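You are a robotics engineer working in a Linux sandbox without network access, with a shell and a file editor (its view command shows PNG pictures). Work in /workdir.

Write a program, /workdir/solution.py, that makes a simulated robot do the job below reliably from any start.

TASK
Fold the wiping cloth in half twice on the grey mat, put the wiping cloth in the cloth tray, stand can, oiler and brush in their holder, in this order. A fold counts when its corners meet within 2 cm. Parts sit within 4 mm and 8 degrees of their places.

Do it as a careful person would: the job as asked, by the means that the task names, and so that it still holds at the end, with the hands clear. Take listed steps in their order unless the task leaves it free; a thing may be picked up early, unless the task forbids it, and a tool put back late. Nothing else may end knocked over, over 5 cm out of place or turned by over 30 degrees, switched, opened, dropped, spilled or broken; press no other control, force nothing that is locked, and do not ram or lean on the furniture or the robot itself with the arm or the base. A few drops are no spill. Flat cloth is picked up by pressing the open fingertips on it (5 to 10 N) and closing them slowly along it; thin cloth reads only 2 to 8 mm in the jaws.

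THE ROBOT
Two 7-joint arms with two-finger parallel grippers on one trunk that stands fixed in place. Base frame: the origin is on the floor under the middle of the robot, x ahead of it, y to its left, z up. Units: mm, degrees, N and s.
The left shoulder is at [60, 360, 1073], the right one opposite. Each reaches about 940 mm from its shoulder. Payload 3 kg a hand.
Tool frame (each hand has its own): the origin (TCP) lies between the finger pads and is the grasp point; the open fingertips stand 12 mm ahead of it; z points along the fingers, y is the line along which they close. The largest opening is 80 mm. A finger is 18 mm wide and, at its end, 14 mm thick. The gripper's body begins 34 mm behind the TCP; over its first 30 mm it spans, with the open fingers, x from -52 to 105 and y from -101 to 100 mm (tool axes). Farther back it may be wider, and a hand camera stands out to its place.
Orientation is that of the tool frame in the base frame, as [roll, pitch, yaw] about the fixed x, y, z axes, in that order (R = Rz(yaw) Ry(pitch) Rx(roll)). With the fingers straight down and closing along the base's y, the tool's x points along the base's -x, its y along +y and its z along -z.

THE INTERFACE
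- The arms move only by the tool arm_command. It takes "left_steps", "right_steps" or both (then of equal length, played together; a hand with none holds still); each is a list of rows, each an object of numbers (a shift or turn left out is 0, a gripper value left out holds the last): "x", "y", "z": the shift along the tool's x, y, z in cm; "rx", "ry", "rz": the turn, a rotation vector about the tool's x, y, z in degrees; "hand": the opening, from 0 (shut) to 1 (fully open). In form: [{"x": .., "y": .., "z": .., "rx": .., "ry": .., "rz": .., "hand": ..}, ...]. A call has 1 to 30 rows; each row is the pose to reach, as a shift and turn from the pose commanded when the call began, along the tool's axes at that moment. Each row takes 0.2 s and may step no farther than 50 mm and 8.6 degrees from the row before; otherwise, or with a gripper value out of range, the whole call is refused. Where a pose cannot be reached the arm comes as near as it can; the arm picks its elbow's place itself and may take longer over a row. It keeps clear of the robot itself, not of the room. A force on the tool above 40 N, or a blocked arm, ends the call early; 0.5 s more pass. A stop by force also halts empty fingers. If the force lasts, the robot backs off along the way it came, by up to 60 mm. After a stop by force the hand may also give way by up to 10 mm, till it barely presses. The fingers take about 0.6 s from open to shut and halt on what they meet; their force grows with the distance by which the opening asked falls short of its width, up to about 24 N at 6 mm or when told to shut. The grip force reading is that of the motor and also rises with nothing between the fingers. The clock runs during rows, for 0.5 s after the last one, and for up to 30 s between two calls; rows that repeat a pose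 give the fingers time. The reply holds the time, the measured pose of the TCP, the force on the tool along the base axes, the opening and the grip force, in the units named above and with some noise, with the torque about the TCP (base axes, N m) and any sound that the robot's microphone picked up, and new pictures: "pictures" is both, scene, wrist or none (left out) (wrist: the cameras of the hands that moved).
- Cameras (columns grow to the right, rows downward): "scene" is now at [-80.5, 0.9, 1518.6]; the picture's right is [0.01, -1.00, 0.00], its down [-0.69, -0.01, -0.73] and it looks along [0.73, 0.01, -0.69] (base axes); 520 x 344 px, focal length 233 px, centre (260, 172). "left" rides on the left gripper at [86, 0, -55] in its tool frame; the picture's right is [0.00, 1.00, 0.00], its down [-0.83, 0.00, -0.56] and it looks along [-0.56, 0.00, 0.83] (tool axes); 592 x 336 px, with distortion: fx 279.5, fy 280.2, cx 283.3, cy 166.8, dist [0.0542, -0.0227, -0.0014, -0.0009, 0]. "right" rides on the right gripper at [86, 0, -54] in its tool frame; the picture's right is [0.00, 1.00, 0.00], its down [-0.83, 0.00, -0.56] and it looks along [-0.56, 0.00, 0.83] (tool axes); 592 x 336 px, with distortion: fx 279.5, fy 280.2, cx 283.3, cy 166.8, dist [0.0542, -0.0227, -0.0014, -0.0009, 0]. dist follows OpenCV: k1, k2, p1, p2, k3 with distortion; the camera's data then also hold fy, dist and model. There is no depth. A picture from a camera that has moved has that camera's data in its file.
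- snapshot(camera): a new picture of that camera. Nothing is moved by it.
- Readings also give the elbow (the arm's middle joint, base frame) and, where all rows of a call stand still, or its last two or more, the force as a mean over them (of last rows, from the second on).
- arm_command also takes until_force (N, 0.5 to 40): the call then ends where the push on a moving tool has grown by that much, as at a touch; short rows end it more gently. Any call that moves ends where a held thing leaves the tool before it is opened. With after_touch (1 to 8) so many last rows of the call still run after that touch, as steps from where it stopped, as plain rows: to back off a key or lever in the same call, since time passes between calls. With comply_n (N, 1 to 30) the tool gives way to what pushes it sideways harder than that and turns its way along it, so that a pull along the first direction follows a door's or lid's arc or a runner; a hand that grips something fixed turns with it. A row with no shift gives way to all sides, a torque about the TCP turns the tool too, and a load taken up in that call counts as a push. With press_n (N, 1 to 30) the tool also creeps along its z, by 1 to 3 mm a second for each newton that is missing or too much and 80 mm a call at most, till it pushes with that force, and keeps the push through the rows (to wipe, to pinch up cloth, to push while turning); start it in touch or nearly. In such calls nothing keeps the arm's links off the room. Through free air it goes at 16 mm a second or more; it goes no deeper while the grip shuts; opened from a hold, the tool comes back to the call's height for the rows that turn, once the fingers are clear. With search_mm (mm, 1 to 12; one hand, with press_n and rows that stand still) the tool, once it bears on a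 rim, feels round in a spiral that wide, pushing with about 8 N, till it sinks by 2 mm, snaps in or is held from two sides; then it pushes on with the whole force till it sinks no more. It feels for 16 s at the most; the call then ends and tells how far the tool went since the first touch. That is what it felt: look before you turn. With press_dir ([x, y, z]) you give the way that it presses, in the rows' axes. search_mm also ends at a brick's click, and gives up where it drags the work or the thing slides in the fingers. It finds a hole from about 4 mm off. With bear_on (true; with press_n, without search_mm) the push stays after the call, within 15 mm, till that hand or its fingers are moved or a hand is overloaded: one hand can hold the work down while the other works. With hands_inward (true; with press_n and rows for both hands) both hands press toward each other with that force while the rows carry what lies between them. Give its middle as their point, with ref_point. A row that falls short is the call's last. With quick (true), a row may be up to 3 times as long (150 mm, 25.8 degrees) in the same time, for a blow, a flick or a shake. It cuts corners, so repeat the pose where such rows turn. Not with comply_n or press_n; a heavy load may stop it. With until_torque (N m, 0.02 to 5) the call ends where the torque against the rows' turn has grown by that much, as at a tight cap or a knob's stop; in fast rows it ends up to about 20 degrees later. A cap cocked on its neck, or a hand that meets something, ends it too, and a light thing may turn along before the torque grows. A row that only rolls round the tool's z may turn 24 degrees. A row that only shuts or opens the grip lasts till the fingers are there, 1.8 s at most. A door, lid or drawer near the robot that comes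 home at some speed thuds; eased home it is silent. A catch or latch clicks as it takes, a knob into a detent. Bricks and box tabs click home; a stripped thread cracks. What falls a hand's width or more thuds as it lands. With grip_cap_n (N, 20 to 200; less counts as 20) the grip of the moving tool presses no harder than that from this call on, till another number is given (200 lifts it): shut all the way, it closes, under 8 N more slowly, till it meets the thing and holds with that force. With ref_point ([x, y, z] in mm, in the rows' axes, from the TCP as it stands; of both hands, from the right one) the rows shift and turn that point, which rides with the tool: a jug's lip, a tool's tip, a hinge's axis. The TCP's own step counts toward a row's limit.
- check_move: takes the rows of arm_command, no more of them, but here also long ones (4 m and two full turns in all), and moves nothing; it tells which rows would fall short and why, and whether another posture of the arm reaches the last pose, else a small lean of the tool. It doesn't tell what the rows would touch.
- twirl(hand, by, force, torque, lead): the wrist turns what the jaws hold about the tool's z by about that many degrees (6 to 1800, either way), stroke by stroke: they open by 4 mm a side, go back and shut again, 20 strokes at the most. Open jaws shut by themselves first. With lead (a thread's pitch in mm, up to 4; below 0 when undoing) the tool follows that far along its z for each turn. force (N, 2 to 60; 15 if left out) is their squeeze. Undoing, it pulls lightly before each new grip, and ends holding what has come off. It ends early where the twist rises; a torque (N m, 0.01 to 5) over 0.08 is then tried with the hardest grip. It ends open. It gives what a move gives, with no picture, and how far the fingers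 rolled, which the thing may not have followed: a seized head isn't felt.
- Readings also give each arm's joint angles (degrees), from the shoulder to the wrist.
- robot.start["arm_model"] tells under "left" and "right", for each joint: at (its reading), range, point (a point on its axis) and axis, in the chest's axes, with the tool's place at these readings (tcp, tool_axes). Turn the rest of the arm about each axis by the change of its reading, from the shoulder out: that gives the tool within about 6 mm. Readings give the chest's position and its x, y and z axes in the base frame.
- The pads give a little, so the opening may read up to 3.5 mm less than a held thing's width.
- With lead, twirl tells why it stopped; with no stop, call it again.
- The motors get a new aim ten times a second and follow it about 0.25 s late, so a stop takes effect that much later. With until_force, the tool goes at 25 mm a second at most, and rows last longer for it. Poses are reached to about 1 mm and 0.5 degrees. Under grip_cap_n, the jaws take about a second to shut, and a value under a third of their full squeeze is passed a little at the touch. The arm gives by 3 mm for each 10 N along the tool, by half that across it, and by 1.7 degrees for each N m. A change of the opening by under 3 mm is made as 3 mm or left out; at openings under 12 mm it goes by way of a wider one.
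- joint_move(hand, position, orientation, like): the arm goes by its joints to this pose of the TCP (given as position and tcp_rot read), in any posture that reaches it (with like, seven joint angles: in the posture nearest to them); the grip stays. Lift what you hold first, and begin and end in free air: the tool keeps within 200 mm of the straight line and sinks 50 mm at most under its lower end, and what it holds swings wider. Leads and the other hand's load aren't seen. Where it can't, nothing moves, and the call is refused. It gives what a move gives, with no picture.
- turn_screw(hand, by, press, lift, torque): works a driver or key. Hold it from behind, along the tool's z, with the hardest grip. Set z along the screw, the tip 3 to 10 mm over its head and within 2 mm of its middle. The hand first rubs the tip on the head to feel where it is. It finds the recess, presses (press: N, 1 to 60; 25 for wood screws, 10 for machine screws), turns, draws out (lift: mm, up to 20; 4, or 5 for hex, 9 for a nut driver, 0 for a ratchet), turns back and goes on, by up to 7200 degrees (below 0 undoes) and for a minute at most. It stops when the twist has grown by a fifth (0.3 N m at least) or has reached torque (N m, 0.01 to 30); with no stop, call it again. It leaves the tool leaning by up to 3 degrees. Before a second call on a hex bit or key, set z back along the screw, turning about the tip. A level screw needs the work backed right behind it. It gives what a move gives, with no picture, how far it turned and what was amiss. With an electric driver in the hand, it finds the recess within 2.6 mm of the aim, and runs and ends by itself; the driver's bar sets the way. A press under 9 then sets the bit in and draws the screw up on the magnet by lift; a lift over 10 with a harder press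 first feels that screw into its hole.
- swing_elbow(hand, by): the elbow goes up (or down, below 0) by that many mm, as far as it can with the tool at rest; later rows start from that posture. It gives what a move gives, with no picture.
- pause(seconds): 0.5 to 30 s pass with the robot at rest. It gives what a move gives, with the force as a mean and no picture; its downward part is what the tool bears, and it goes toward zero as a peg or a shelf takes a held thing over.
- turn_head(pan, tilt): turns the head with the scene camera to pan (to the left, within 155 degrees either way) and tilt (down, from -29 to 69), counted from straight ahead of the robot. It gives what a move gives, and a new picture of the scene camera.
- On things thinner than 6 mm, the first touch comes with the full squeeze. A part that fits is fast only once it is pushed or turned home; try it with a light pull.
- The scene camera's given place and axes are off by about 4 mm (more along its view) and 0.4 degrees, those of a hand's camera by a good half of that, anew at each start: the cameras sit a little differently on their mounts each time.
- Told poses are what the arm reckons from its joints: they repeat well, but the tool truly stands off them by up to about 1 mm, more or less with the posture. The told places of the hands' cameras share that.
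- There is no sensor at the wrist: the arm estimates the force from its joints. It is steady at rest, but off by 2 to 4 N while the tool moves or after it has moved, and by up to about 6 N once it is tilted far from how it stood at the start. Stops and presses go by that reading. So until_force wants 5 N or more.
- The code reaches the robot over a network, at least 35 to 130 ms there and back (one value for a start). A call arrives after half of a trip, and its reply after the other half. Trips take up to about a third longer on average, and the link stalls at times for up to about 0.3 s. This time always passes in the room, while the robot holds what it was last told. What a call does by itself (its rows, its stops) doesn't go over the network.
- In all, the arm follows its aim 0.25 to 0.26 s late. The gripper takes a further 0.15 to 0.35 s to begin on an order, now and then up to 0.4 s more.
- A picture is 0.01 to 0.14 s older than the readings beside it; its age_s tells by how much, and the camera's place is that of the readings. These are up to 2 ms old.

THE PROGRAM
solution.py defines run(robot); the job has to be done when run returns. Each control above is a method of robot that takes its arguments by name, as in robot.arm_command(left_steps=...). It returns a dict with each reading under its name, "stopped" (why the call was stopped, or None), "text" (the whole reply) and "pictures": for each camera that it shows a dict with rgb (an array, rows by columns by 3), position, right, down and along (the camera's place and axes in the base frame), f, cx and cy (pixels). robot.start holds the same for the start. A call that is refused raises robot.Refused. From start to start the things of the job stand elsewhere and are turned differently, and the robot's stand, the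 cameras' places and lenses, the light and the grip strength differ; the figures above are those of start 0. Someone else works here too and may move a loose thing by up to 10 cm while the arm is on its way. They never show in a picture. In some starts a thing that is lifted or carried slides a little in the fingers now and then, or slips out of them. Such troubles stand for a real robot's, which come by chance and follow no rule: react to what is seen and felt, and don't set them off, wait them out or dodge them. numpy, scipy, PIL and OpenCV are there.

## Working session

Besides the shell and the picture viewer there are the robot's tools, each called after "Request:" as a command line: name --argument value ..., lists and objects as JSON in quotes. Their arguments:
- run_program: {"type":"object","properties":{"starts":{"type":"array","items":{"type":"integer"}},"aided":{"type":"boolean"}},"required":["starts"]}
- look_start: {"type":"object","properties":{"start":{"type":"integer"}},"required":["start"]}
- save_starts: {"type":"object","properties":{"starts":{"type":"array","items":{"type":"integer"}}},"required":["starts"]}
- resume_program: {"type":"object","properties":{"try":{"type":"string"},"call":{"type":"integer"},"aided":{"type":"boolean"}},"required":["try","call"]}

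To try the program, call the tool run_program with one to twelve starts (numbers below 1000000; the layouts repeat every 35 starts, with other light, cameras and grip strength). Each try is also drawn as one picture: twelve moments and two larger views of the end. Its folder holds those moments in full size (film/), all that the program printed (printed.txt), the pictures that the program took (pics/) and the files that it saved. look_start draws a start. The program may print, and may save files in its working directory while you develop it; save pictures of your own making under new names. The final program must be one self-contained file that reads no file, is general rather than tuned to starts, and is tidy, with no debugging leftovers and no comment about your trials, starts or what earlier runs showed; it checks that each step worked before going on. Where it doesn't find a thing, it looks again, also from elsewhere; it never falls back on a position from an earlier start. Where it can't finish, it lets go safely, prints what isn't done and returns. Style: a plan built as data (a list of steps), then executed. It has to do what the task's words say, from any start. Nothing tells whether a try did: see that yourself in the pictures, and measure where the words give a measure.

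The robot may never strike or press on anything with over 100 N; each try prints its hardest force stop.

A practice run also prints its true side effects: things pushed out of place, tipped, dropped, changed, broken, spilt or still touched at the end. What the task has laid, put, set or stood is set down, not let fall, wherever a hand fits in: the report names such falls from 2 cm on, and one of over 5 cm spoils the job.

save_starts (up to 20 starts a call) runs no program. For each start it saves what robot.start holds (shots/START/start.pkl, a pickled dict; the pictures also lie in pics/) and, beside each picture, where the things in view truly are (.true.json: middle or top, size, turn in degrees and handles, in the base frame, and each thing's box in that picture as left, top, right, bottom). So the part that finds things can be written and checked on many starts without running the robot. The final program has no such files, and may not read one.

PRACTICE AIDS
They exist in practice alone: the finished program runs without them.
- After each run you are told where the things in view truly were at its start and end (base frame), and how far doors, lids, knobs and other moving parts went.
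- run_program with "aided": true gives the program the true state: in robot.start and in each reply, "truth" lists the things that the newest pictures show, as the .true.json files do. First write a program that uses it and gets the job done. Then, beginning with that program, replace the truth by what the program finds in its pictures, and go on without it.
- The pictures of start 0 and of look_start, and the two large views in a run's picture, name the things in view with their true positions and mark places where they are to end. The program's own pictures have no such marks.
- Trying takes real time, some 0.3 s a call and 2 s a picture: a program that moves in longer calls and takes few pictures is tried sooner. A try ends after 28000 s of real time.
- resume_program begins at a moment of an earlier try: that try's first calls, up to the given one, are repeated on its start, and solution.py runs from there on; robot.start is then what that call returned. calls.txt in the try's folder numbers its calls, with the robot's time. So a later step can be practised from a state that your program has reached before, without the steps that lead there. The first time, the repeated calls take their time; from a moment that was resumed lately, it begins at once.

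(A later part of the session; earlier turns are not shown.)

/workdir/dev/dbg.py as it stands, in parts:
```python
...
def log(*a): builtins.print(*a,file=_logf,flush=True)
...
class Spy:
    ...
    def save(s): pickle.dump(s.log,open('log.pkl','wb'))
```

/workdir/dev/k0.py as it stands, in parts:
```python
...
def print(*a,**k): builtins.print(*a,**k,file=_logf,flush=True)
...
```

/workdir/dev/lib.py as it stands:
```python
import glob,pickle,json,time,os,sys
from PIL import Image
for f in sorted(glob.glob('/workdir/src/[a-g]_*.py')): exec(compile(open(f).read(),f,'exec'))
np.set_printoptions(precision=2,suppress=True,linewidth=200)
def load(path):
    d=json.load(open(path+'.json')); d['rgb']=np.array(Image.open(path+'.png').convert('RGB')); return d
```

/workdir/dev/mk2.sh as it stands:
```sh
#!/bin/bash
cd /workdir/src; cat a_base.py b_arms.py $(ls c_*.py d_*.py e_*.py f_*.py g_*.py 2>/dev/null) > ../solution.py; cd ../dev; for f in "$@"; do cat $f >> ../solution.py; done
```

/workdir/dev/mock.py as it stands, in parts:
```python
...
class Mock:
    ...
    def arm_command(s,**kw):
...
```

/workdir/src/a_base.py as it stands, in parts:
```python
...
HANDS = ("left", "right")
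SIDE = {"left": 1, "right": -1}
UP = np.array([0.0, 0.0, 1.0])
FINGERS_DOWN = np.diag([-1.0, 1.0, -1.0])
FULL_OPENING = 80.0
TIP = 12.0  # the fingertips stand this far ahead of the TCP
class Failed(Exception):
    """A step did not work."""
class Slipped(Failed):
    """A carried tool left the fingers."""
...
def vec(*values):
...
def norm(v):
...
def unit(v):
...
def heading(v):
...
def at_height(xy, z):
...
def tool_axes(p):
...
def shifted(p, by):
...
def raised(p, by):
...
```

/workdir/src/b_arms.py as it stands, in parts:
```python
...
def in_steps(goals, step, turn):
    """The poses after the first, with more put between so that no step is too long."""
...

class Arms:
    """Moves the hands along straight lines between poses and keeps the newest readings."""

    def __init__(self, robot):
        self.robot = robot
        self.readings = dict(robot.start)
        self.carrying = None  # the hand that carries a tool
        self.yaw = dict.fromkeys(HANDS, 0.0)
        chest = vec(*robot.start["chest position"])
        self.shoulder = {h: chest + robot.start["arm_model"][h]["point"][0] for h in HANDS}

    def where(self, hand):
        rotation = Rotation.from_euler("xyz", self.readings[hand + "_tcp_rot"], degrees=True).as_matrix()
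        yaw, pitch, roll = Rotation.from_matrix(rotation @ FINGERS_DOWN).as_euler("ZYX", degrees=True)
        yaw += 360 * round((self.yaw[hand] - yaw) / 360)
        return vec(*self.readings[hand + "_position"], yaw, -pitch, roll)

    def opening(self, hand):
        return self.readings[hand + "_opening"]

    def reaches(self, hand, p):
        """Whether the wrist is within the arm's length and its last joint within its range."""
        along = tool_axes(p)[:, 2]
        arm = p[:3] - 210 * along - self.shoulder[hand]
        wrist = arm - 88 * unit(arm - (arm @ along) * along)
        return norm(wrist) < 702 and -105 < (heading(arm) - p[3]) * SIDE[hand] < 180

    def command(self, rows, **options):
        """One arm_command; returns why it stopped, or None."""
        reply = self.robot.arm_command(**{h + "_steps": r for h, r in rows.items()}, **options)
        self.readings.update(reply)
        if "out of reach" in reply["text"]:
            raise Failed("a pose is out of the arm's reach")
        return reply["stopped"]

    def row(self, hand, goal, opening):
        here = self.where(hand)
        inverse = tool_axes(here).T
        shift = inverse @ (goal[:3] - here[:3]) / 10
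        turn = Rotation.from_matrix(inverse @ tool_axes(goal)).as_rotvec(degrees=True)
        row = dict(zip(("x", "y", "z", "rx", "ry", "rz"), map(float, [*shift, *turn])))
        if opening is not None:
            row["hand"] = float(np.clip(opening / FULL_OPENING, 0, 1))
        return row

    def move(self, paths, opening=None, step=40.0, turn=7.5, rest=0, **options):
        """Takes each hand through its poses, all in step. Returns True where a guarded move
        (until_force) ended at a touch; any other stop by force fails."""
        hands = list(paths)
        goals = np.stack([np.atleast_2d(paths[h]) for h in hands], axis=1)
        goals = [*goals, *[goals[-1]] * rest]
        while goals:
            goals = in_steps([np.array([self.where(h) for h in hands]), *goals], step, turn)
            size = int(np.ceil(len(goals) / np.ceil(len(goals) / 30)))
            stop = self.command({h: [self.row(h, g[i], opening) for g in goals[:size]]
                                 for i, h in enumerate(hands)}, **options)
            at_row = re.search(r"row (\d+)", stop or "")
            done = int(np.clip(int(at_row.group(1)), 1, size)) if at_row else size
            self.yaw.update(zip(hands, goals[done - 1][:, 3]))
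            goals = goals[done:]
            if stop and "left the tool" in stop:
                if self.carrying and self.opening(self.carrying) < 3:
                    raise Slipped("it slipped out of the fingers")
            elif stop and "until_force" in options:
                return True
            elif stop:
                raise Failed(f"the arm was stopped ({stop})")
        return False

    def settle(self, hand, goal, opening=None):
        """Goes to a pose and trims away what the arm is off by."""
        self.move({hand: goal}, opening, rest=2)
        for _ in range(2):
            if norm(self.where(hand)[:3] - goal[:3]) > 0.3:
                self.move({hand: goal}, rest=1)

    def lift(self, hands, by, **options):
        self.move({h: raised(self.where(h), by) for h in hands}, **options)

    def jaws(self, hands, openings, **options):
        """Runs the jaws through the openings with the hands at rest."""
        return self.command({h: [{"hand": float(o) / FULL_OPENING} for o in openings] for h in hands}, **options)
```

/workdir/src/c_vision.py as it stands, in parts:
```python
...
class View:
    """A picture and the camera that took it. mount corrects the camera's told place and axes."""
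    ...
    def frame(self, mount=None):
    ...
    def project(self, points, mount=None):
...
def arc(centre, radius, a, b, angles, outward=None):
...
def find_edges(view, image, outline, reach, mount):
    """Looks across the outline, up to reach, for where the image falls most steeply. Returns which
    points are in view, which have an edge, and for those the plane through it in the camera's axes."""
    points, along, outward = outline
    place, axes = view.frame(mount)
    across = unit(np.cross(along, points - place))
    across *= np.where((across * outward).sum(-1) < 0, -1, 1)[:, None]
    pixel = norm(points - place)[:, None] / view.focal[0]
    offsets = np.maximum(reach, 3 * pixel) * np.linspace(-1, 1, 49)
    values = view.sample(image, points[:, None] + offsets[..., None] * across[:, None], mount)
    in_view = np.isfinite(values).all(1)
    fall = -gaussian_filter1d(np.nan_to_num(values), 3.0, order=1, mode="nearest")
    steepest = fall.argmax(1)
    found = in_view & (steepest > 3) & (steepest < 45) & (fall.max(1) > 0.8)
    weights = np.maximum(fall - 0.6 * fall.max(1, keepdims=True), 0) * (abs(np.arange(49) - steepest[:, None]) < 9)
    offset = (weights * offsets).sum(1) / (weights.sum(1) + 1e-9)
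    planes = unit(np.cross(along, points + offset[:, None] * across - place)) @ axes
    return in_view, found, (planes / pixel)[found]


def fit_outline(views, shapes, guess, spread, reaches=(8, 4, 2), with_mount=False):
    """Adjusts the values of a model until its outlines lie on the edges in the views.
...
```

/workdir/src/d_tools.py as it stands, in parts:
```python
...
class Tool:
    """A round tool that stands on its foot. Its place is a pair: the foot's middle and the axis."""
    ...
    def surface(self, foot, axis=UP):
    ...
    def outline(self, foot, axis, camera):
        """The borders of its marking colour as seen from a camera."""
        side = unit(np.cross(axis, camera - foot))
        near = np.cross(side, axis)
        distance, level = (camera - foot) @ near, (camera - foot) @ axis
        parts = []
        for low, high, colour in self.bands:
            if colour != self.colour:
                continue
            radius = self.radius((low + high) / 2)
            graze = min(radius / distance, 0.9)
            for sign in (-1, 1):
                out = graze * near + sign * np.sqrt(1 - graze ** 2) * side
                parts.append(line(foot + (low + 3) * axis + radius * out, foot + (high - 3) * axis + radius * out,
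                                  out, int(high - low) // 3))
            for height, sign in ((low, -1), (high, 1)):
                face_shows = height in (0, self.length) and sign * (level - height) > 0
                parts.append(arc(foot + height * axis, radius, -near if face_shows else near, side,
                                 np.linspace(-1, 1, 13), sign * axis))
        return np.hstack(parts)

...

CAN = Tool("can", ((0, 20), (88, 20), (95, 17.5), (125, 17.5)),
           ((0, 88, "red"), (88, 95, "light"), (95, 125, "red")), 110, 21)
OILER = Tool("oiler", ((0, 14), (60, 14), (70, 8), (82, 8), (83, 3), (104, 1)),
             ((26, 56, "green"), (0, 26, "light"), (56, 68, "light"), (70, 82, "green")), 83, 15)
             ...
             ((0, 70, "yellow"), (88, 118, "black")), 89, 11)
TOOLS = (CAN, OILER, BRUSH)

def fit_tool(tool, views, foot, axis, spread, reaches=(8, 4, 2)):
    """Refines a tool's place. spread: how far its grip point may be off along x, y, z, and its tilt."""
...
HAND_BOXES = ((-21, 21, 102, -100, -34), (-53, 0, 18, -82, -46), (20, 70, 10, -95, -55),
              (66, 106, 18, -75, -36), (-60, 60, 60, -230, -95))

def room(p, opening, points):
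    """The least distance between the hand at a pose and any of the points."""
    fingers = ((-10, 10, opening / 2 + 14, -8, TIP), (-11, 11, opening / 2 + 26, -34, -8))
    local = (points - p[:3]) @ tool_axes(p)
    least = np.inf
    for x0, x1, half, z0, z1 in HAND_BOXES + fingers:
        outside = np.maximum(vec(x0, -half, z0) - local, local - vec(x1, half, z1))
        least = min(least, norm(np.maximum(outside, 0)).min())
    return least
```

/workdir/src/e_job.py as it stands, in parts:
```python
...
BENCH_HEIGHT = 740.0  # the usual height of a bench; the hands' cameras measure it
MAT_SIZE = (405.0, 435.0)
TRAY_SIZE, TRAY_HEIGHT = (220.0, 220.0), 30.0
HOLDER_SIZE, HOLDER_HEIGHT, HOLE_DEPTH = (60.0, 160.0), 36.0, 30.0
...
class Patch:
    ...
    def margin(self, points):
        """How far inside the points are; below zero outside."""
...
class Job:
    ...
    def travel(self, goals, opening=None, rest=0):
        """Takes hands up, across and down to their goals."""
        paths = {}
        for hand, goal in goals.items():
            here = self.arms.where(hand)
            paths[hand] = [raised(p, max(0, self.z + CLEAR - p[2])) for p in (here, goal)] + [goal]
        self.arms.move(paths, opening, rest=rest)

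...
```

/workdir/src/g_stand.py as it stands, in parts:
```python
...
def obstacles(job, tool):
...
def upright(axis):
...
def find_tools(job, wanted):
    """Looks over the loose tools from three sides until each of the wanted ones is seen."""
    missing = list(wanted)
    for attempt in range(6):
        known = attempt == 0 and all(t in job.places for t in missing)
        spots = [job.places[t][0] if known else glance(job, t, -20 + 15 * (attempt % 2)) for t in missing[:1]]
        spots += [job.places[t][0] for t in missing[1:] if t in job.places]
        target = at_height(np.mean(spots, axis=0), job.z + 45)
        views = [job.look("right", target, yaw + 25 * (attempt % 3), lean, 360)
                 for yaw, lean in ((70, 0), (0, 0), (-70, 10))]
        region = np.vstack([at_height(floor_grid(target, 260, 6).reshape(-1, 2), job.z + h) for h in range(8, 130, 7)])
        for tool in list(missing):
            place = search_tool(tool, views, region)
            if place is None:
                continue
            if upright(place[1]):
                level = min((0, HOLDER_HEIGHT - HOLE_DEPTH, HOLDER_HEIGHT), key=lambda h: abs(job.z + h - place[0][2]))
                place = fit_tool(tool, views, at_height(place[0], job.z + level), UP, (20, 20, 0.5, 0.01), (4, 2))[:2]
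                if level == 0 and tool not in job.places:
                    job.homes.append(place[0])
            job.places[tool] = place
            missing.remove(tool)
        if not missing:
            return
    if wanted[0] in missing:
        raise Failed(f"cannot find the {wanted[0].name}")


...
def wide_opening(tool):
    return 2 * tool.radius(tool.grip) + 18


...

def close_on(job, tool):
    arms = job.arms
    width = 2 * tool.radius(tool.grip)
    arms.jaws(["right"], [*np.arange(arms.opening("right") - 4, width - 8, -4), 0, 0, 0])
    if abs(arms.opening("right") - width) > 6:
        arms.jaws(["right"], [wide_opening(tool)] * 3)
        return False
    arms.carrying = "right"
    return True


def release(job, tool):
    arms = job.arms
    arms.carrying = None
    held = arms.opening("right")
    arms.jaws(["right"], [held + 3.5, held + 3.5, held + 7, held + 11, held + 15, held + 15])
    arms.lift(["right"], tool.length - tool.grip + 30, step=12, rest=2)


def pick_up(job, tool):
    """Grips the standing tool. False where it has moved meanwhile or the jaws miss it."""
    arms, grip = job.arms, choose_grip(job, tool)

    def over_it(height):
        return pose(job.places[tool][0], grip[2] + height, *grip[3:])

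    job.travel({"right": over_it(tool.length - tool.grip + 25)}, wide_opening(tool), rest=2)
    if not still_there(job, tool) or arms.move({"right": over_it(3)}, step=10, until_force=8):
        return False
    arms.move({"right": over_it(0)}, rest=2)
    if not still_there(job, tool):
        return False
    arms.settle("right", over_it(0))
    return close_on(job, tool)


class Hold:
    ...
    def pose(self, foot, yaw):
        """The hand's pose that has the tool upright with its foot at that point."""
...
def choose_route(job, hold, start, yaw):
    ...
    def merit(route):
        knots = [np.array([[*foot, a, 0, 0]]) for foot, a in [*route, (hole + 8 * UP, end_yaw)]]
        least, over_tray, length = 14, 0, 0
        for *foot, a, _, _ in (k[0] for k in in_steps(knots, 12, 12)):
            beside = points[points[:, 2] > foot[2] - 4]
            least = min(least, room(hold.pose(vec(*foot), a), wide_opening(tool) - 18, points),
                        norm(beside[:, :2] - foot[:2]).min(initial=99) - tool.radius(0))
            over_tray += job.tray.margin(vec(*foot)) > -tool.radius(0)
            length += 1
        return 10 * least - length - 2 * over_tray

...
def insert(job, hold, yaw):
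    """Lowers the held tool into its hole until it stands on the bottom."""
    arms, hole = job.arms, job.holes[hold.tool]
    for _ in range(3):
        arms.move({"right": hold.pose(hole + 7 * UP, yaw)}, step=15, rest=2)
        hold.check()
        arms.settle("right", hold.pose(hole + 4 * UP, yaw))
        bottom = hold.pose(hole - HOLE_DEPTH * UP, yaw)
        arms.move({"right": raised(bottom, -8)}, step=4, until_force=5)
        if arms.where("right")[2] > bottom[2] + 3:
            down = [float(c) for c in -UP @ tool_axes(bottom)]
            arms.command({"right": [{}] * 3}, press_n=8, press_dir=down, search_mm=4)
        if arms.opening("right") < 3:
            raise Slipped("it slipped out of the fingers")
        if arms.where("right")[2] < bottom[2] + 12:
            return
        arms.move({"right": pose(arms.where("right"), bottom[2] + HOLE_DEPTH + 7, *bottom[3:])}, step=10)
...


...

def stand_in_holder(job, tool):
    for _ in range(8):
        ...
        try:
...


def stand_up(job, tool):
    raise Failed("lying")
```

Request:
run_program --starts '[12,13]' --aided true

```text
start 12: the program ran to its end; ended at 410 s after 173 calls; force stops 0; side effects: none; picture: runs/019_start12/film.png
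truly, at the start (base frame, mm): wiping cloth middle [765.0, 195.0, 742.0], its own corners [[604.0, 327.0, 741.0], [633.0, 33.0, 741.0], [926.0, 79.0, 741.0], [899.0, 343.0, 741.0]], 95% lying open; grey mat top [760.0, 200.0, 740.0], turned -90.0 degrees; cloth tray top [818.0, -135.0, 744.0], turned -90.0 degrees; cleaner can middle [626.0, -275.0, 802.0], turned -117.0 degrees; oiler middle [839.0, -296.0, 792.0], turned -81.0 degrees; dusting brush middle [744.0, -302.0, 799.0], turned -112.0 degrees
truly, at the end (base frame, mm): wiping cloth middle [765.0, 195.0, 742.0], its own corners [[604.0, 327.0, 741.0], [633.0, 33.0, 741.0], [926.0, 79.0, 741.0], [899.0, 343.0, 741.0]], 95% lying open; grey mat top [760.0, 200.0, 740.0], turned -90.0 degrees; cloth tray top [818.0, -135.0, 744.0], turned -90.0 degrees; cleaner can middle [643.0, -84.0, 808.0], turned -117.0 degrees; oiler middle [839.0, -296.0, 792.0], turned -81.0 degrees; dusting brush middle [744.0, -302.0, 799.0], turned -112.0 degrees; cloth tray middle [818.0, -135.0, 755.0], turned -90.0 degrees
STILL False oiler at [ 839. -296.  740.] tilt 0 err [0.1 1.1 5.1] 0.0
STILL False oiler at [ 839. -296.  740.] tilt 0 err [-0.1  1.1  5. ] 0.0
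STILL False oiler at [ 839. -296.  740.] tilt 0 err [-0.3  1.1  5. ] 0.0
STILL False oiler at [ 839. -296.  740.] tilt 0 err [0.1 1.4 5. ] 0.0
STILL False oiler at [ 839. -296.  740.] tilt 0 err [0.4 1.4 5. ] 0.0
STILL False oiler at [ 839. -296.  740.] tilt 0 err [0.2 1.1 5. ] 0.0
ERROR Failed('cannot find the oiler')

start 13: the program ran to its end; ended at 145 s after 69 calls; force stops 0; side effects: none; picture: runs/019_start13/film.png
truly, at the start (base frame, mm): wiping cloth middle [765.0, 195.0, 742.0], its own corners [[604.0, 327.0, 741.0], [633.0, 33.0, 741.0], [926.0, 79.0, 741.0], [899.0, 343.0, 741.0]], 95% lying open; grey mat top [760.0, 200.0, 740.0], turned -90.0 degrees; cloth tray top [818.0, -135.0, 744.0], turned -90.0 degrees; cleaner can middle [667.0, -315.0, 802.0], turned -75.0 degrees; oiler middle [729.0, -295.0, 792.0], turned -84.0 degrees; dusting brush middle [820.0, -296.0, 799.0], turned -110.0 degrees
truly, at the end (base frame, mm): wiping cloth middle [765.0, 195.0, 742.0], its own corners [[604.0, 327.0, 741.0], [633.0, 33.0, 741.0], [926.0, 79.0, 741.0], [899.0, 343.0, 741.0]], 95% lying open; grey mat top [760.0, 200.0, 740.0], turned -90.0 degrees; cloth tray top [818.0, -135.0, 744.0], turned -90.0 degrees; cleaner can middle [641.0, -84.0, 808.0], turned -76.0 degrees; oiler middle [729.0, -295.0, 792.0], turned -84.0 degrees; dusting brush middle [820.0, -296.0, 799.0], turned -110.0 degrees; cloth tray middle [818.0, -135.0, 755.0], turned -90.0 degrees
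ERROR Refused('-0.003750000000000009 is not a number from 0 to 1')
```

```bash
cd /workdir/runs; grep -v "^\[\|taken" 019_start12/log.txt | head -60 | cut -c1-250; echo; grep -v "^\[\|taken" 019_start13/log.txt | head -40 | cut -c1-250; grep -A12 "carry_to_hole" 019_start13/log.txt | grep "^\[" | head -16 | cut -c1-200
```

```text
Patch(centre=array([768., 216.]), angle=np.int64(0), size=(405.0, 435.0)) Patch(centre=array([ 830., -130.]), angle=np.int64(0), size=(220.0, 220.0)) Patch(centre=array([ 620., -130.]), angle=np.int64(0), size=(60.0, 160.0))
   fit [758.33, 199.86, 739.25, 0.16, 404.75, 430.97, -0.05, 1.06, 0.49, -0.05, 0.01, 0.01] 1.0
   fit [642.31, -83.29, 642.29, -142.9, 642.28, -192.53, 775.29, -0.25, -0.64, -1.97, -0.03, -0.01, -0.01] 1.0
Patch(centre=array([758.3, 199.9]), angle=np.float64(0.16045301902017017), size=(np.float64(404.75253503817163), np.float64(430.9658272252629))) Patch(centre=array([ 815., -130.]), angle=np.int64(0), size=(220.0, 220.0)) Patch(centre=array([ 642.3, -
   share 0.83
   share 0.79
   share 0.68
   share 0.64
   share 0.95
   share 0.96
FIND can at [ 626.  -275.   739.5] tilt 0 err [0.3 0.9 0.1] 0.0
FIND oiler at [ 839. -296.  740.] tilt 0 err [-1.   1.2  5.1] 0.0
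FIND brush at [ 744. -302.  740.] tilt 0 err [ 0.4  0.2 -0.6] 0.0
GRIP [ 626.3 -274.1  849.6   30.    20.     0. ] 66.40781595753138
   share 0.88
STILL True can at [ 626.  -275.   739.5] tilt 0 err [2.3 1.5 0.1] 0.0
   share 0.83
STILL True can at [ 626.  -275.   739.5] tilt 0 err [3.  1.5 0.1] 0.0
ROUTE [ 629.  -273.5  787.2   29.7] [ 635.6 -265.1  787.2   29.7] [ 642.3 -256.6  787.2   29.8] [ 642.3 -256.6  787.2   30. ]
   share 0.95
   share 0.95
HOLD can change [ 0.2  0.  -1.3] err [1.9 0.8 1.3] true tilt 0 est 0.3
   share 0.95
   share 0.94
HOLD can change [-0.5 -0.  -0. ] err [1.9 0.6 1. ] true tilt 0 est 0.2
      ['the right tool went since the first touch: [2.2, -0.7, -29.6]']
   share 0.57
   share 0.55
   share 0.93
   share 0.88
FIND oiler at [ 839. -296.  740.] tilt 0 err [0.1 1.1 5.1] 0.0
FIND brush at [ 744. -302.  740.] tilt 0 err [-0.1  0.2  5.1] 0.0
GRIP [ 839.1 -294.9  828.1   45.    20.     0. ] 25.75444503935956
   share 0.31
STILL False oiler at [ 839. -296.  740.] tilt 0 err [0.1 1.1 5.1] 0.0
   share 0.57
   share 0.53
   share 0.9
   share 0.89
FIND oiler at [ 839. -296.  740.] tilt 0 err [-0.1  1.1  5. ] 0.0
FIND brush at [ 744. -302.  740.] tilt 0 err [ 0.1  0.1 -0.4] 0.0
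GRIP [ 838.9 -294.9  828.    45.    20.     0. ] 27.448166382346862
   share 0.31
STILL False oiler at [ 839. -296.  740.] tilt 0 err [-0.1  1.1  5. ] 0.0
   share 0.56
   share 0.55
   share 0.9
   share 0.9
FIND oiler at [ 839. -296.  740.] tilt 0 err [-0.3  1.1  5. ] 0.0
FIND brush at [ 744. -302.  740.] tilt 0 err [ 0.1  0.3 -0.4] 0.0
GRIP [ 838.7 -294.9  828.    45.    20.     0. ] 27.14633001819159
   share 0.29
STILL False oiler at [ 839. -296.  740.] tilt 0 err [-0.3  1.1  5. ] 0.0
   share 0.58
   share 0.52
   share 0.92
   share 0.92
FIND oiler at [ 839. -296.  740.] tilt 0 err [0.1 1.4 5. ] 0.0
FIND brush at [ 744. -302.  740.] tilt 0 err [ 0.3  0.3 -0.4] 0.0
GRIP [ 839.1 -294.6  828.    45.    20.     0. ] 27.544159762262126

Patch(centre=array([762., 210.]), angle=np.int64(0), size=(405.0, 435.0)) Patch(centre=array([ 815., -140.]), angle=np.int64(0), size=(220.0, 220.0)) Patch(centre=array([ 620., -130.]), angle=np.int64(0), size=(60.0, 160.0))
   fit [758.56, 200.08, 739.34, 0.11, 402.42, 428.61, -2.49, -1.36, -0.81, 0.03, -0.19, -0.03] 1.0
   fit [641.59, -83.73, 641.47, -143.59, 641.35, -193.49, 775.6, 1.74, 0.19, 0.71, -0.03, 0.04, 0.01] 1.0
Patch(centre=array([758.6, 200.1]), angle=np.float64(0.10936368763011216), size=(np.float64(402.4202113951603), np.float64(428.60837745311227))) Patch(centre=array([ 821., -134.]), angle=np.int64(0), size=(220.0, 220.0)) Patch(centre=array([ 641.5, -
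   share 0.84
   share 0.82
   share 0.52
   share 0.46
   share 0.95
   share 0.95
FIND can at [ 667.  -315.   739.5] tilt 0 err [-0.9 -1.2  0.3] 0.0
FIND oiler at [ 729. -295.  740.] tilt 0 err [-1.6 -0.5  5.1] 0.0
FIND brush at [ 820. -296.  740.] tilt 0 err [ 0.4 -1.7 -0.4] 0.0
GRIP [ 666.1 -316.2  849.8   30.    20.     0. ] 45.21371415066962
   share 0.9
STILL True can at [ 667.  -315.   739.5] tilt 0 err [ 0.7 -0.1  0.3] 0.0
   share 0.51
STILL True can at [ 667.  -315.   739.5] tilt 0 err [1.1 0.2 0.3] 0.0
ROUTE [ 668.1 -314.8  787.3   29.7] [ 654.6 -286.1  787.3   29.7] [ 641.2 -257.3  787.3   29.8] [ 641.2 -257.3  787.3   30. ]
   share 0.88
   share 0.89
HOLD can change [ 0.3 -0.  -1.2] err [0.9 0.3 0.7] true tilt 0 est 0.2
   share 0.93
   share 0.93
HOLD can change [-0.4  0.  -0.2] err [0.3 1.4 0.8] true tilt 0 est 0.6
   share 0.63
   share 0.59
   share 0.94
   share 0.87
FIND oiler at [ 729. -295.  740.] tilt 0 err [-0.6 -0.2  5.1] 0.0
FIND brush at [ 820. -296.  740.] tilt 0 err [ 0.3 -1.3 -0.3] 0.0
GRIP [ 728.4 -295.2  828.1   30.    20.     0. ] 50.88024079652623
   share 0.49
STILL True oiler at [ 729. -295.  740.] tilt 0 err [-1.2 -1.4  5.1] 0.0
   share 0.7
STILL True oiler at [ 729. -295.  740.] tilt 0 err [-1.8 -1.7  5.1] 0.0
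Traceback (most recent call last):
  File "solution.py", line 873, in run
    try: trial(job)
         ~~~~~^^^^^
[44] stand_in_holder>carry_to_hole t=100.8  | r [ 640.9 -257.5  896.7   30.1   20.2   -0.1] F[0.6, -0.2, -2.8] o=34.8 g=30.7 
[45] carry_to_hole>check>check>picture t=None right 
[46] stand_in_holder>carry_to_hole t=104.8  | r [640.6 -84.3 895.   30.1  20.1  -0.2] F[0.3, -2.2, -1.7] o=34.8 g=30.9 
[47] carry_to_hole>insert t=106.0  | r [641.7 -83.4 892.5  30.   20.6   0.2] F[0.3, 0.5, -1.4] o=34.8 g=31.0 
[48] insert>check>check>picture t=None right 
[49] insert>settle t=108.0  | r [642.  -83.9 887.3  30.   19.8   0.3] F[-0.5, 0.9, -2.6] o=34.8 g=30.9 
[50] insert>settle t=109.0  | r [641.7 -83.  888.1  30.1  20.2  -0.1] F[1.5, 0.6, -2.8] o=34.8 g=30.4 
[51] insert>settle t=110.0  | r [641.1 -84.1 887.7  30.1  20.2  -0.1] F[2.2, 0.8, -1.9] o=34.8 g=31.0 
[52] carry_to_hole>insert t=112.7  | r [642.  -82.9 855.6  29.7  19.8  -0.3] F[0.4, 1.0, -0.4] o=34.8 g=30.2 stopped in row 10 (right hand): the force on the tool changed by as much as was asked; the 
[53] carry_to_hole>release>jaws t=114.5  | r [642.3 -83.3 855.4  29.5  19.5   0.1] F[-1.0, 0.1, -0.6] o=49.8 g=0.0 
[54] release>lift t=116.3  | r [641.4 -83.9 900.1  29.5  19.5   0.1] F[0.4, 1.3, -3.8] o=49.8 g=0.1 
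[55] look>travel t=119.5  | r [ 753.4 -355.7 1058.    70.1   -0.    -0.4] F[0.0, 0.2, -2.4] o=49.8 g=0.0 
[56] g>find_tools>look>picture t=None right 
[57] look>travel t=123.0  | r [ 709.9 -296.3 1057.5    0.1   -0.2    0.1] F[1.5, -0.7, -1.7] o=49.8 g=0.0 
[58] g>find_tools>look>picture t=None right 
[59] look>travel t=126.8  | r [ 736.5 -193.8 1041.4  -69.9   10.1    0.1] F[-0.2, -1.3, -1.0] o=49.8 g=0.1 
```

```bash
cd /workdir/dev; cat > t5.py <<'E'
from lib import *
import dataclasses
N={'can':'cleaner can','oiler':'oiler','brush':'dusting brush'}
M={('017',4):[-.2,-.58,-.42,-.1,0,0],('019',12):[-0.25, -0.64, -1.97, -0.03, -0.01, -0.01],('019',13):[1.74, 0.19, 0.71, -0.03, 0.04, 0.01]}
def standing(t,run,k):
    L=pickle.load(open(f'../runs/{run}_start{k}/log.pkl','rb')); out=[]; c0=None
    for n,r in L[1:]:
        T={x['name']:x for x in r['truth']}.get(N[t.name])
        if T and 'right' in r['pictures']:
            c0=c0 or T['centre']
            v=View(r['pictures']['right'],vec(*M[run,k])); d=norm(v.frame()[0]-c0)
            if T['centre']==c0 and d<400: out.append((d,v))
    return [v for d,v in sorted(out,key=lambda x:x[0])][:9],vec(*c0[:2],740)
def overlay(v,t,f,a=UP,s=4):
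    o=t.outline(f,a,v.frame()[0]); uv=v.project(o[0]); c=v.project(f+a*t.length/2).astype(int)
    im=cv2.resize(np.pad(v.rgb,((150,250),(150,150),(0,0)))[c[1]+20:c[1]+240,c[0]+90:c[0]+210].astype(np.uint8),None,fx=s,fy=s,interpolation=cv2.INTER_CUBIC)
    for p in uv: cv2.circle(im,tuple(np.rint((p-c+(60,130)+.5)*s-.5).astype(int)),1,(0,255,255),-1)
    return im
if __name__=='__main__':
    ims=[]
    for t in TOOLS:
        vs,f=standing(t,'017',4); ims.append(overlay(vs[0],t,f))
    vs,f=standing(OILER,'019',12); ims.append(overlay(vs[0],OILER,f))
    Image.fromarray(np.hstack(ims)).save('../pics/m.png')
    for t in TOOLS:
      for key in M:
        vs,f=standing(t,*key); mk=[b for b in t.bands if b[2]==t.colour]
        class T2(Tool):
            def radius(s,h): return s.rr[int(h>mk[0][1]+3)]
        def shapes(v,cam):
            q=T2(t.name,t.profile,tuple((b[0],b[1],b[2]) for b in mk),t.grip,0); object.__setattr__(q,'rr',v[2:4])
            o=q.outline(at_height(v[:2],740),UP,cam); h=o[0][:,2]-740
            for i,hh in enumerate([x for b in mk for x in b[:2]]): o[0][abs(h-hh)<.01,2]+=v[4+i]
            return {t.colour:o}
        v,sh=fit_outline(vs,shapes,np.r_[f[:2],t.radius(np.mean(mk[0][:2])),t.radius(np.mean(mk[-1][:2])),np.zeros(4)],vec(*[5]*8),(6,4,2,1.5))
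        print(t.name,key,len(vs),v[:2]-f[:2],v[2:4],v[4:],round(sh,2))
E
python3 t5.py
```

```text
can ('017', 4) 4 [ 0.07 -0.08] [20.04 17.33] [ 2.99  1.02  1.27 -2.32] 0.9
can ('019', 12) 9 [0.52 0.74] [19.89 17.2 ] [ 2.84  0.77  1.32 -2.31] 0.89
can ('019', 13) 9 [-1.22 -1.11] [19.89 17.21] [ 3.71  1.85  1.95 -2.43] 0.95
oiler ('017', 4) 9 [-1.19  0.18] [13.97  7.87] [4.1  3.34 0.07 0.4 ] 0.61
oiler ('019', 12) 9 [2.02 1.12] [14.27  7.9 ] [ 2.73  2.48 -1.06  6.42] 0.44
oiler ('019', 13) 9 [-0.33 -0.64] [13.89  7.88] [ 3.4   3.51 -0.23  3.22] 0.59
brush ('017', 4) 9 [-0.35 -0.38] [ 9.63 10.  ] [ 0.77 -0.33  0.    0.  ] 0.98
brush ('019', 12) 9 [1.1  0.12] [ 9.55 10.  ] [-0.33 -1.01  0.    0.  ] 1.0
brush ('019', 13) 9 [-0.1  -1.57] [ 9.56 10.  ] [ 0.43 -0.08  0.    0.  ] 0.86
```

View /workdir/pics/m.png

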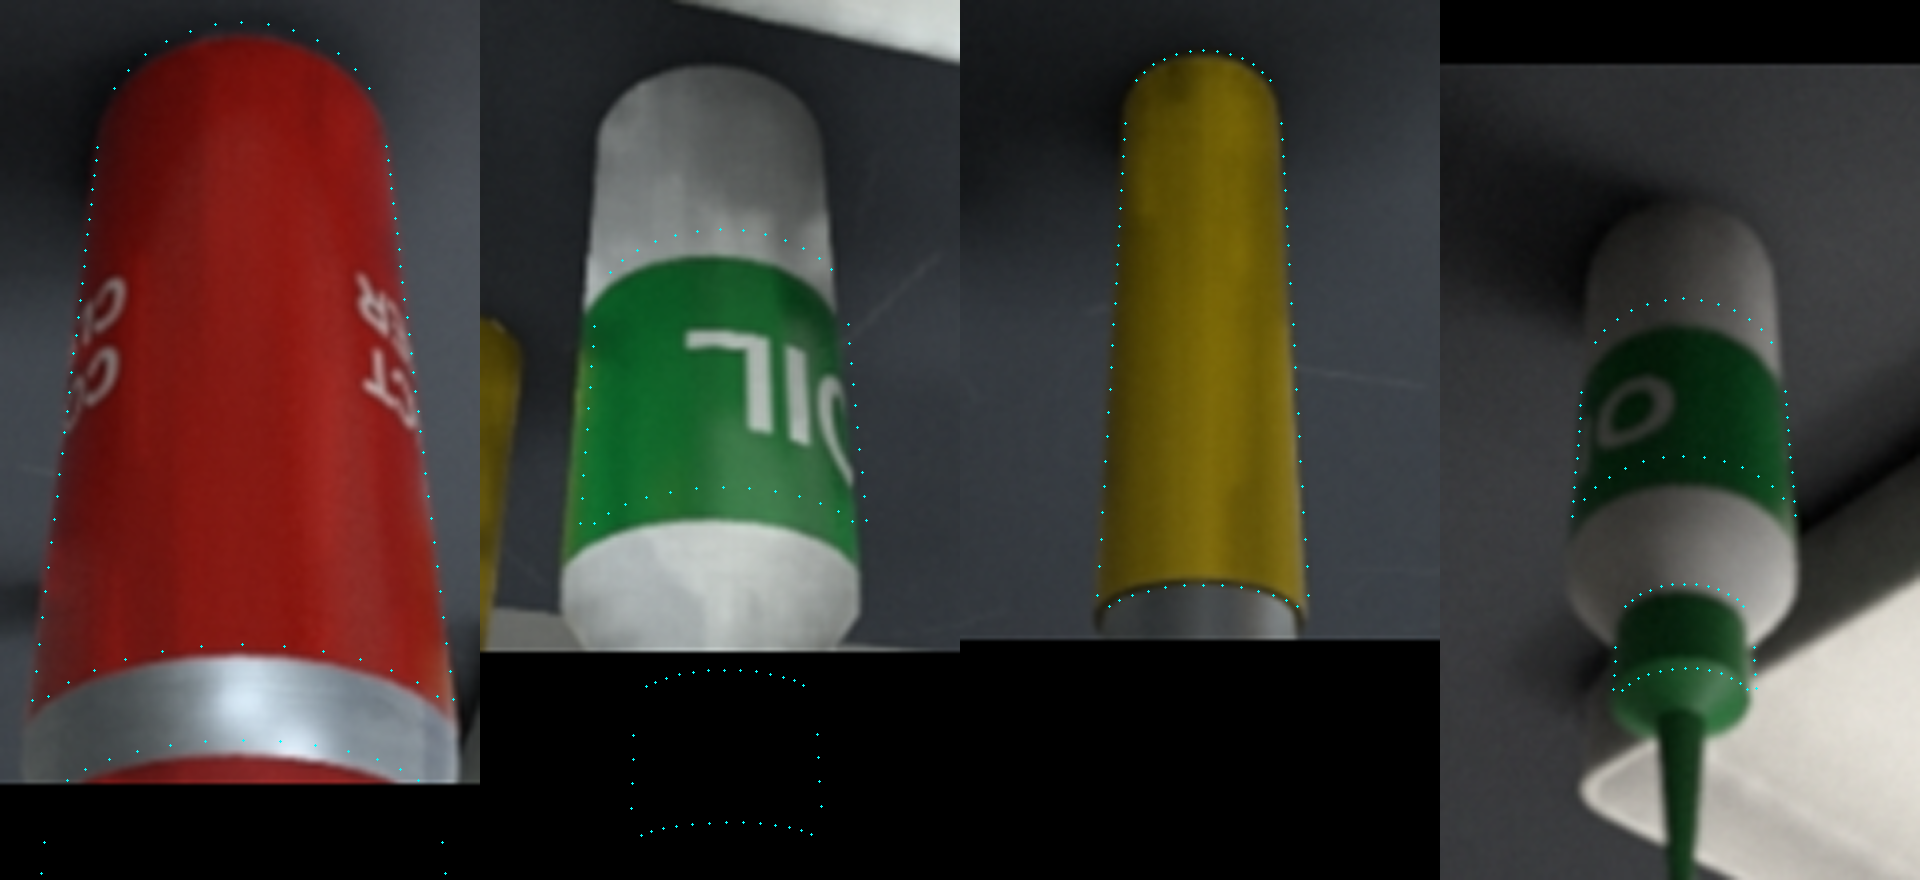

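```bash
cd /workdir/src; python3 - <<'E'
s=open('d_tools.py').read()
a=s.index('CAN = Tool'); b=s.index('TOOLS = (')
s=s[:a]+'''CAN = Tool("can", ((0, 20), (89, 20), (96, 17.3), (125, 17.3)),
           ((3, 89, "red"), (89, 96, "light"), (96, 123, "red")), 110, 21)
OILER = Tool("oiler", ((0, 14), (60, 14), (70, 8), (82, 8), (85, 2.5), (104, 1)),
             ((29.5, 59.5, "green"), (0, 29, "light"), (60, 69, "light"), (70, 82, "green")), 83, 15)
BRUSH = Tool("brush", ((0, 9.7), (70, 9.7), (71, 8.5), (88, 8.5), (110, 11), (118, 10)),
             ((0.5, 69.6, "yellow"), (88, 118, "black")), 89, 11)
'''+s[b:]
s=s.replace('''                face_shows = height in (0, self.length) and sign * (level - height) > 0
                parts.append(arc(foot + height * axis, radius, -near if face_shows else near, side,
                                 np.linspace(-1, 1, 13), sign * axis))
''','''                face_shows = not 4 < height < self.length - 4 and sign * (level - height) > 0
                if sign < 0 or high == self.bands[0][1] or high > self.length - 4:
                    parts.append(arc(foot + height * axis, radius, -near if face_shows else near, side,
                                     np.linspace(-1, 1, 13), sign * axis))
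''')
a=s.index('def room(')
s=s[:a]+'''def finger_boxes(opening):
    return (-9, 9, opening / 2 + 14, -8, TIP), (-11, 11, opening / 2 + 26, -34, -8)


def room(p, opening, points):
    """The least distance from the points to the hand at a pose; with no opening, to its body alone."""
    local = (points - p[:3]) @ tool_axes(p)
    least = np.inf
    for x0, x1, half, z0, z1 in HAND_BOXES + (finger_boxes(opening) if opening else ()):
        outside = np.maximum(vec(x0, -half, z0) - local, local - vec(x1, half, z1))
        least = min(least, norm(np.maximum(outside, 0)).min())
    return least


def lowest(p, boxes):
    corners = [c for x0, x1, half, z0, z1 in boxes for c in itertools.product((x0, x1), (-half, half), (z0, z1))]
    return p[2] + (np.array(corners) @ tool_axes(p)[2]).min()

'''
open('d_tools.py','w').write(s)

s=open('b_arms.py').read()
a=s.index('class Arms:'); 
s=s[:a]+'''class Arms:
    """Moves the hands along straight lines between poses and keeps the newest readings."""

    def __init__(self, robot):
        self.robot = robot
        self.readings = dict(robot.start)
        self.carrying = None  # the hand that carries a tool
        self.aim = {h: pose((0, 0), 0) for h in HANDS}  # the pose that each hand was last told
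        self.aim = {h: self.where(h) for h in HANDS}
        chest = vec(*robot.start["chest position"])
        self.shoulder = {h: chest + robot.start["arm_model"][h]["point"][0] for h in HANDS}

    def where(self, hand):
        rotation = Rotation.from_euler("xyz", self.readings[hand + "_tcp_rot"], degrees=True).as_matrix()
        yaw, pitch, roll = Rotation.from_matrix(rotation @ FINGERS_DOWN).as_euler("ZYX", degrees=True)
        yaw += 360 * round((self.aim[hand][3] - yaw) / 360)
        return vec(*self.readings[hand + "_position"], yaw, -pitch, roll)

    def opening(self, hand):
        return self.readings[hand + "_opening"]

    def reaches(self, hand, p):
        """Whether the wrist is within the arm's length and its last joint within its range."""
        along = tool_axes(p)[:, 2]
        arm = p[:3] - 210 * along - self.shoulder[hand]
        wrist = arm - 88 * unit(arm - (arm @ along) * along)
        return norm(wrist) < 702 and -105 < (heading(arm) - p[3]) * SIDE[hand] < 190

    def row(self, hand, goal, opening):
        inverse = tool_axes(self.aim[hand]).T
        shift = inverse @ (goal[:3] - self.aim[hand][:3]) / 10
        turn = Rotation.from_matrix(inverse @ tool_axes(goal)).as_rotvec(degrees=True)
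        row = dict(zip(("x", "y", "z", "rx", "ry", "rz"), map(float, [*shift, *turn])))
        if opening is not None:
            row["hand"] = float(np.clip(opening / FULL_OPENING, 0, 1))
        return row

    def command(self, goals, openings, **options):
        """One arm_command. Returns how many rows ran and why it stopped, or None."""
        reply = self.robot.arm_command(**{h + "_steps": [self.row(h, *row) for row in zip(poses, openings)]
                                          for h, poses in goals.items()}, **options)
        self.readings.update(reply)
        stop, short = reply["stopped"], "out of reach" in reply["text"]
        at_row = re.search(r"row (\\d+)", reply["text"] if short else stop or "")
        done = int(np.clip(int(at_row.group(1)), 1, len(openings))) if at_row else len(openings)
        for hand, poses in goals.items():
            self.aim[hand] = poses[done - 1].copy()
            self.aim[hand] += (self.where(hand) - self.aim[hand]) * (1 if stop or short or options else 0.3)
        if self.carrying and self.opening(self.carrying) < 3:
            raise Slipped("it slipped out of the fingers")
        if short:
            raise Failed("a pose is out of the arm's reach")
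        return done, stop

    def move(self, paths, opening=None, step=40.0, turn=7.5, rest=0, **options):
        """Takes each hand through its poses, all in step. Returns True where a guarded move
        (until_force) ended at a touch; any other stop by force fails."""
        hands = list(paths)
        goals = np.stack([np.atleast_2d(paths[h]) for h in hands], axis=1)
        goals = [*goals, *[goals[-1]] * rest]
        while goals:
            goals = in_steps([np.array([self.aim[h] for h in hands]), *goals], step, turn)
            size = int(np.ceil(len(goals) / np.ceil(len(goals) / 30)))
            done, stop = self.command(dict(zip(hands, np.stack(goals[:size], axis=1))), [opening] * size, **options)
            goals = goals[done:]
            if stop and "left the tool" not in stop:
                if "until_force" in options:
                    return True
                raise Failed(f"the arm was stopped ({stop})")
        return False

    def lift(self, hands, by, **options):
        return self.move({h: raised(self.aim[h], by) for h in hands}, **options)

    def jaws(self, hands, openings, **options):
        """Runs the jaws through the openings with the hands at rest."""
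        openings = list(openings)
        while openings:
            done, stop = self.command({h: [self.aim[h]] * len(openings) for h in hands}, openings, **options)
            openings = openings[done:] if stop and "left the tool" in stop else []

'''
open('b_arms.py','w').write(s)

s=open('e_job.py').read()
s=s.replace("here = self.arms.where(hand)","here = self.arms.aim[hand]").replace("MAT_SIZE = (405.0, 435.0)","MAT_SIZE = (404.0, 430.0)")
open('e_job.py','w').write(s)

s=open('g_stand.py').read()
s=s.replace('''            if upright(place[1]):
                level = min((0, HOLDER_HEIGHT - HOLE_DEPTH, HOLDER_HEIGHT), key=lambda h: abs(job.z + h - place[0][2]))
                place = fit_tool(tool, views, at_height(place[0], job.z + level), UP, (20, 20, 0.5, 0.01), (4, 2))[:2]
                if level == 0 and tool not in job.places:
                    job.homes.append(place[0])
''','''            if upright(place[1]) and max(job.holder.margin(place[0]), job.tray.margin(place[0])) < 0:
                place = fit_tool(tool, views, at_height(place[0], job.z), UP, (20, 20, 0.1, 0.01), (4, 2))[:2]
                job.homes.append(place[0])
''')
s=s.replace('''    arms.settle("right", over_it(0))
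''','''    arms.move({"right": over_it(0)})
''').replace('''arms.settle("right", hold.pose(hole + 4 * UP, yaw))''','''arms.move({"right": hold.pose(hole + 4 * UP, yaw)})''')
s=s.replace('''            arms.command({"right": [{}] * 3}, press_n=8, press_dir=down, search_mm=4)
        if arms.opening("right") < 3:
            raise Slipped("it slipped out of the fingers")
''','''            arms.jaws(["right"], [None] * 3, press_n=8, press_dir=down, search_mm=4)
''').replace("return 10 * least - length - 2 * over_tray","return 10 * least - length - 2 * over_tray - (route[0][0][2] - job.z) / 8")
s=s.replace('''    arms.jaws(["right"], [*np.arange(arms.opening("right") - 4, width - 8, -4), 0, 0, 0])''','''    arms.jaws(["right"], [*np.arange(arms.opening("right") - 4, width - 6, -4), 0, 0, 0])''')
a=s.index('def stand_up')
s=s[:a]
a=s.index('def stand_in_holder')
s=s[:a]+'''def choose_low_grip(job, tool):
    """A grip across a tool that has fallen over, and the lean at which the hand then holds it upright."""
    foot, axis = job.places[tool]
    tilt, opening = np.degrees(np.arccos(axis[2])), wide_opening(tool) - 6
    points, own, choices = obstacles(job, tool), tool.surface(foot, axis), []
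    for half_turns, lean, back in itertools.product((-1, 0, 1, 2), range(-60, 61, 10), (0, 15, 30)):
        point = foot + (tool.grip - back) * axis
        p = pose(point, point[2], heading(axis) + 180 * half_turns, lean)
        p = raised(p, max(0, job.z + 2 - lowest(p, finger_boxes(opening))))
        standing = lean + (-tilt if half_turns % 2 else tilt)
        if (-82 <= standing <= 52 and lowest(p, HAND_BOXES) > job.z + 4 and room(p, None, own) > 2
                and job.arms.reaches("right", p) and job.arms.reaches("right", raised(p, 150))):
            choices.append((min(room(p, opening, points), 8) - abs(standing) / 30 - back / 20, p, standing, back))
    if not choices:
        raise Failed(f"cannot get at the {tool.name} where it lies")
    return max(choices, key=lambda choice: choice[0])[1:]


def stand_up(job, tool):
    """Picks a fallen tool up and stands it on a free place where a tool stood before."""
    arms = job.arms
    grip, lean, back = choose_low_grip(job, tool)
    job.travel({"right": raised(grip, 45)}, wide_opening(tool) - 6)
    arms.move({"right": grip}, step=6, until_force=8)
    if not close_on(job, tool, tool.grip - back):
        return
    foot_in_hand = (job.places[tool][0] - arms.where("right")[:3]) @ tool_axes(grip)
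    points, choices = obstacles(job, tool), []
    for home, yaw in itertools.product(job.homes, range(-90, 201, 15)):
        p = pose((0, 0), 0, yaw, lean)
        p = shifted(p, home - tool_axes(p) @ foot_in_hand)
        if arms.reaches("right", p) and arms.reaches("right", raised(p, 150)):
            free = min(room(p, wide_opening(tool), points), norm(points[:, :2] - home[:2]).min() - 25, 15)
            choices.append((free - abs(yaw - grip[3]) / 40 - norm(home - grip[:3]) / 100, p))
    if not choices:
        raise Failed(f"no place to stand the {tool.name}")
    goal = max(choices, key=lambda choice: choice[0])[1]
    high = job.z + tool.grip + 150
    arms.move({"right": [raised(grip, 20), pose(grip, high - 50, *grip[3:]), pose(goal, high, *goal[3:]),
                         raised(goal, 12)]}, step=15, turn=5)
    arms.lift(["right"], -22, step=3, until_force=5)
    job.places[tool] = goal[:3] + tool_axes(goal) @ foot_in_hand, UP
    release(job, tool)


'''+s[a:]
s=s.replace('''def close_on(job, tool):
    arms = job.arms
    width = 2 * tool.radius(tool.grip)''','''def close_on(job, tool, height):
    arms = job.arms
    width = 2 * tool.radius(height - 3)''').replace("return close_on(job, tool)","return close_on(job, tool, tool.grip)").replace("return 2 * tool.radius(tool.grip) + 18","return 2 * tool.radius(tool.grip - 3) + 20")
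s=s.replace('''    arms.lift(["right"], tool.length - tool.grip + 30, step=12, rest=2)''','''    arms.lift(["right"], tool.length - tool.grip + 40, step=12)''')
open('g_stand.py','w').write(s)
E
cd ../dev; ./mk2.sh dbg.py e14.py; python3 - <<'E'
from t5 import *
for t in TOOLS:
    for key in M:
        vs,f=standing(t,*key)
        print(t.name,key,*[f"{(r:=fit_tool(t,[v],f,UP,(5,5,.05,.01),(6,3,1.5)))[0][:2]-f[:2]} {r[2]:.2f}" for v in vs[:4]])
E
```

```text
can ('017', 4) [ 0.04 -0.21] 0.94 [ 0.25 -0.03] 0.94 [-0.19  0.26] 0.81 [0.09 0.08] 0.97
can ('019', 12) [1.32 0.63] 0.99 [0.94 0.58] 0.40 [1.11 0.82] 0.94 [0.75 1.17] 0.94
can ('019', 13) [-0.41 -0.77] 0.78 [0. 0.] 0.00 [-0.29 -0.58] 0.95 [-1.54 -1.68] 1.00
oiler ('017', 4) [-1.13 -0.28] 0.91 [-0.98 -0.2 ] 0.98 [-1.12  0.06] 0.94 [0. 0.] 0.00
oiler ('019', 12) [1.19 0.55] 0.46 [1.21 0.54] 0.48 [1.44 0.36] 0.51 [1.4  0.69] 0.42
oiler ('019', 13) [-0.22 -0.56] 0.86 [-0.18 -0.73] 0.81 [0. 0.] 0.00 [ 0.13 -0.38] 0.00
brush ('017', 4) [ 0.02 -0.37] 1.00 [ 0.01 -0.38] 1.00 [0. 0.] 0.00 [0. 0.] 0.00
brush ('019', 12) [0. 0.] 0.00 [0. 0.] 0.00 [0. 0.] 0.00 [0. 0.] 0.00
brush ('019', 13) [-0.34 -1.44] 1.00 [ 0.46 -1.47] 1.00 [0. 0.] 0.00 [ 0.14 -1.68] 0.76
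```

```bash
cd /workdir/src; python3 - <<'E'
s=open('c_vision.py').read()
s=s.replace('''    fall = -gaussian_filter1d(np.nan_to_num(values), 3.0, order=1, mode="nearest")
''','''    fall = -gaussian_filter1d(np.nan_to_num(values), 3.0, order=1, mode="nearest") * pixel / np.diff(offsets[:, :2])
''').replace("(fall.max(1) > 0.8)","(fall.max(1) > 2.5)")
open('c_vision.py','w').write(s)
E
cd ../dev; python3 - <<'E'
from t5 import *
vs,f=standing(OILER,'019',12); print(*[f"{(r:=fit_tool(OILER,[v],f,UP,(5,5,.05,.01),(6,3,1.5)))[0][:2]-f[:2]} {r[2]:.2f}" for v in vs[:4]],[round(fit_tool(OILER,[vs[0]],f+d,UP,(5,5,.05,.01),(6,3,1.5))[2],2) for d in ((20,0,0),(0,20,0),(-40,0,0),(0,-40,0))])
E
./mk2.sh dbg.py e14.py
```

```text
[1.18 0.62] 0.88 [1.17 0.6 ] 0.90 [1.4  0.45] 0.93 [1.36 0.7 ] 0.88 [np.float64(0.01), np.float64(0.06), np.float64(0.0), np.float64(0.0)]
```

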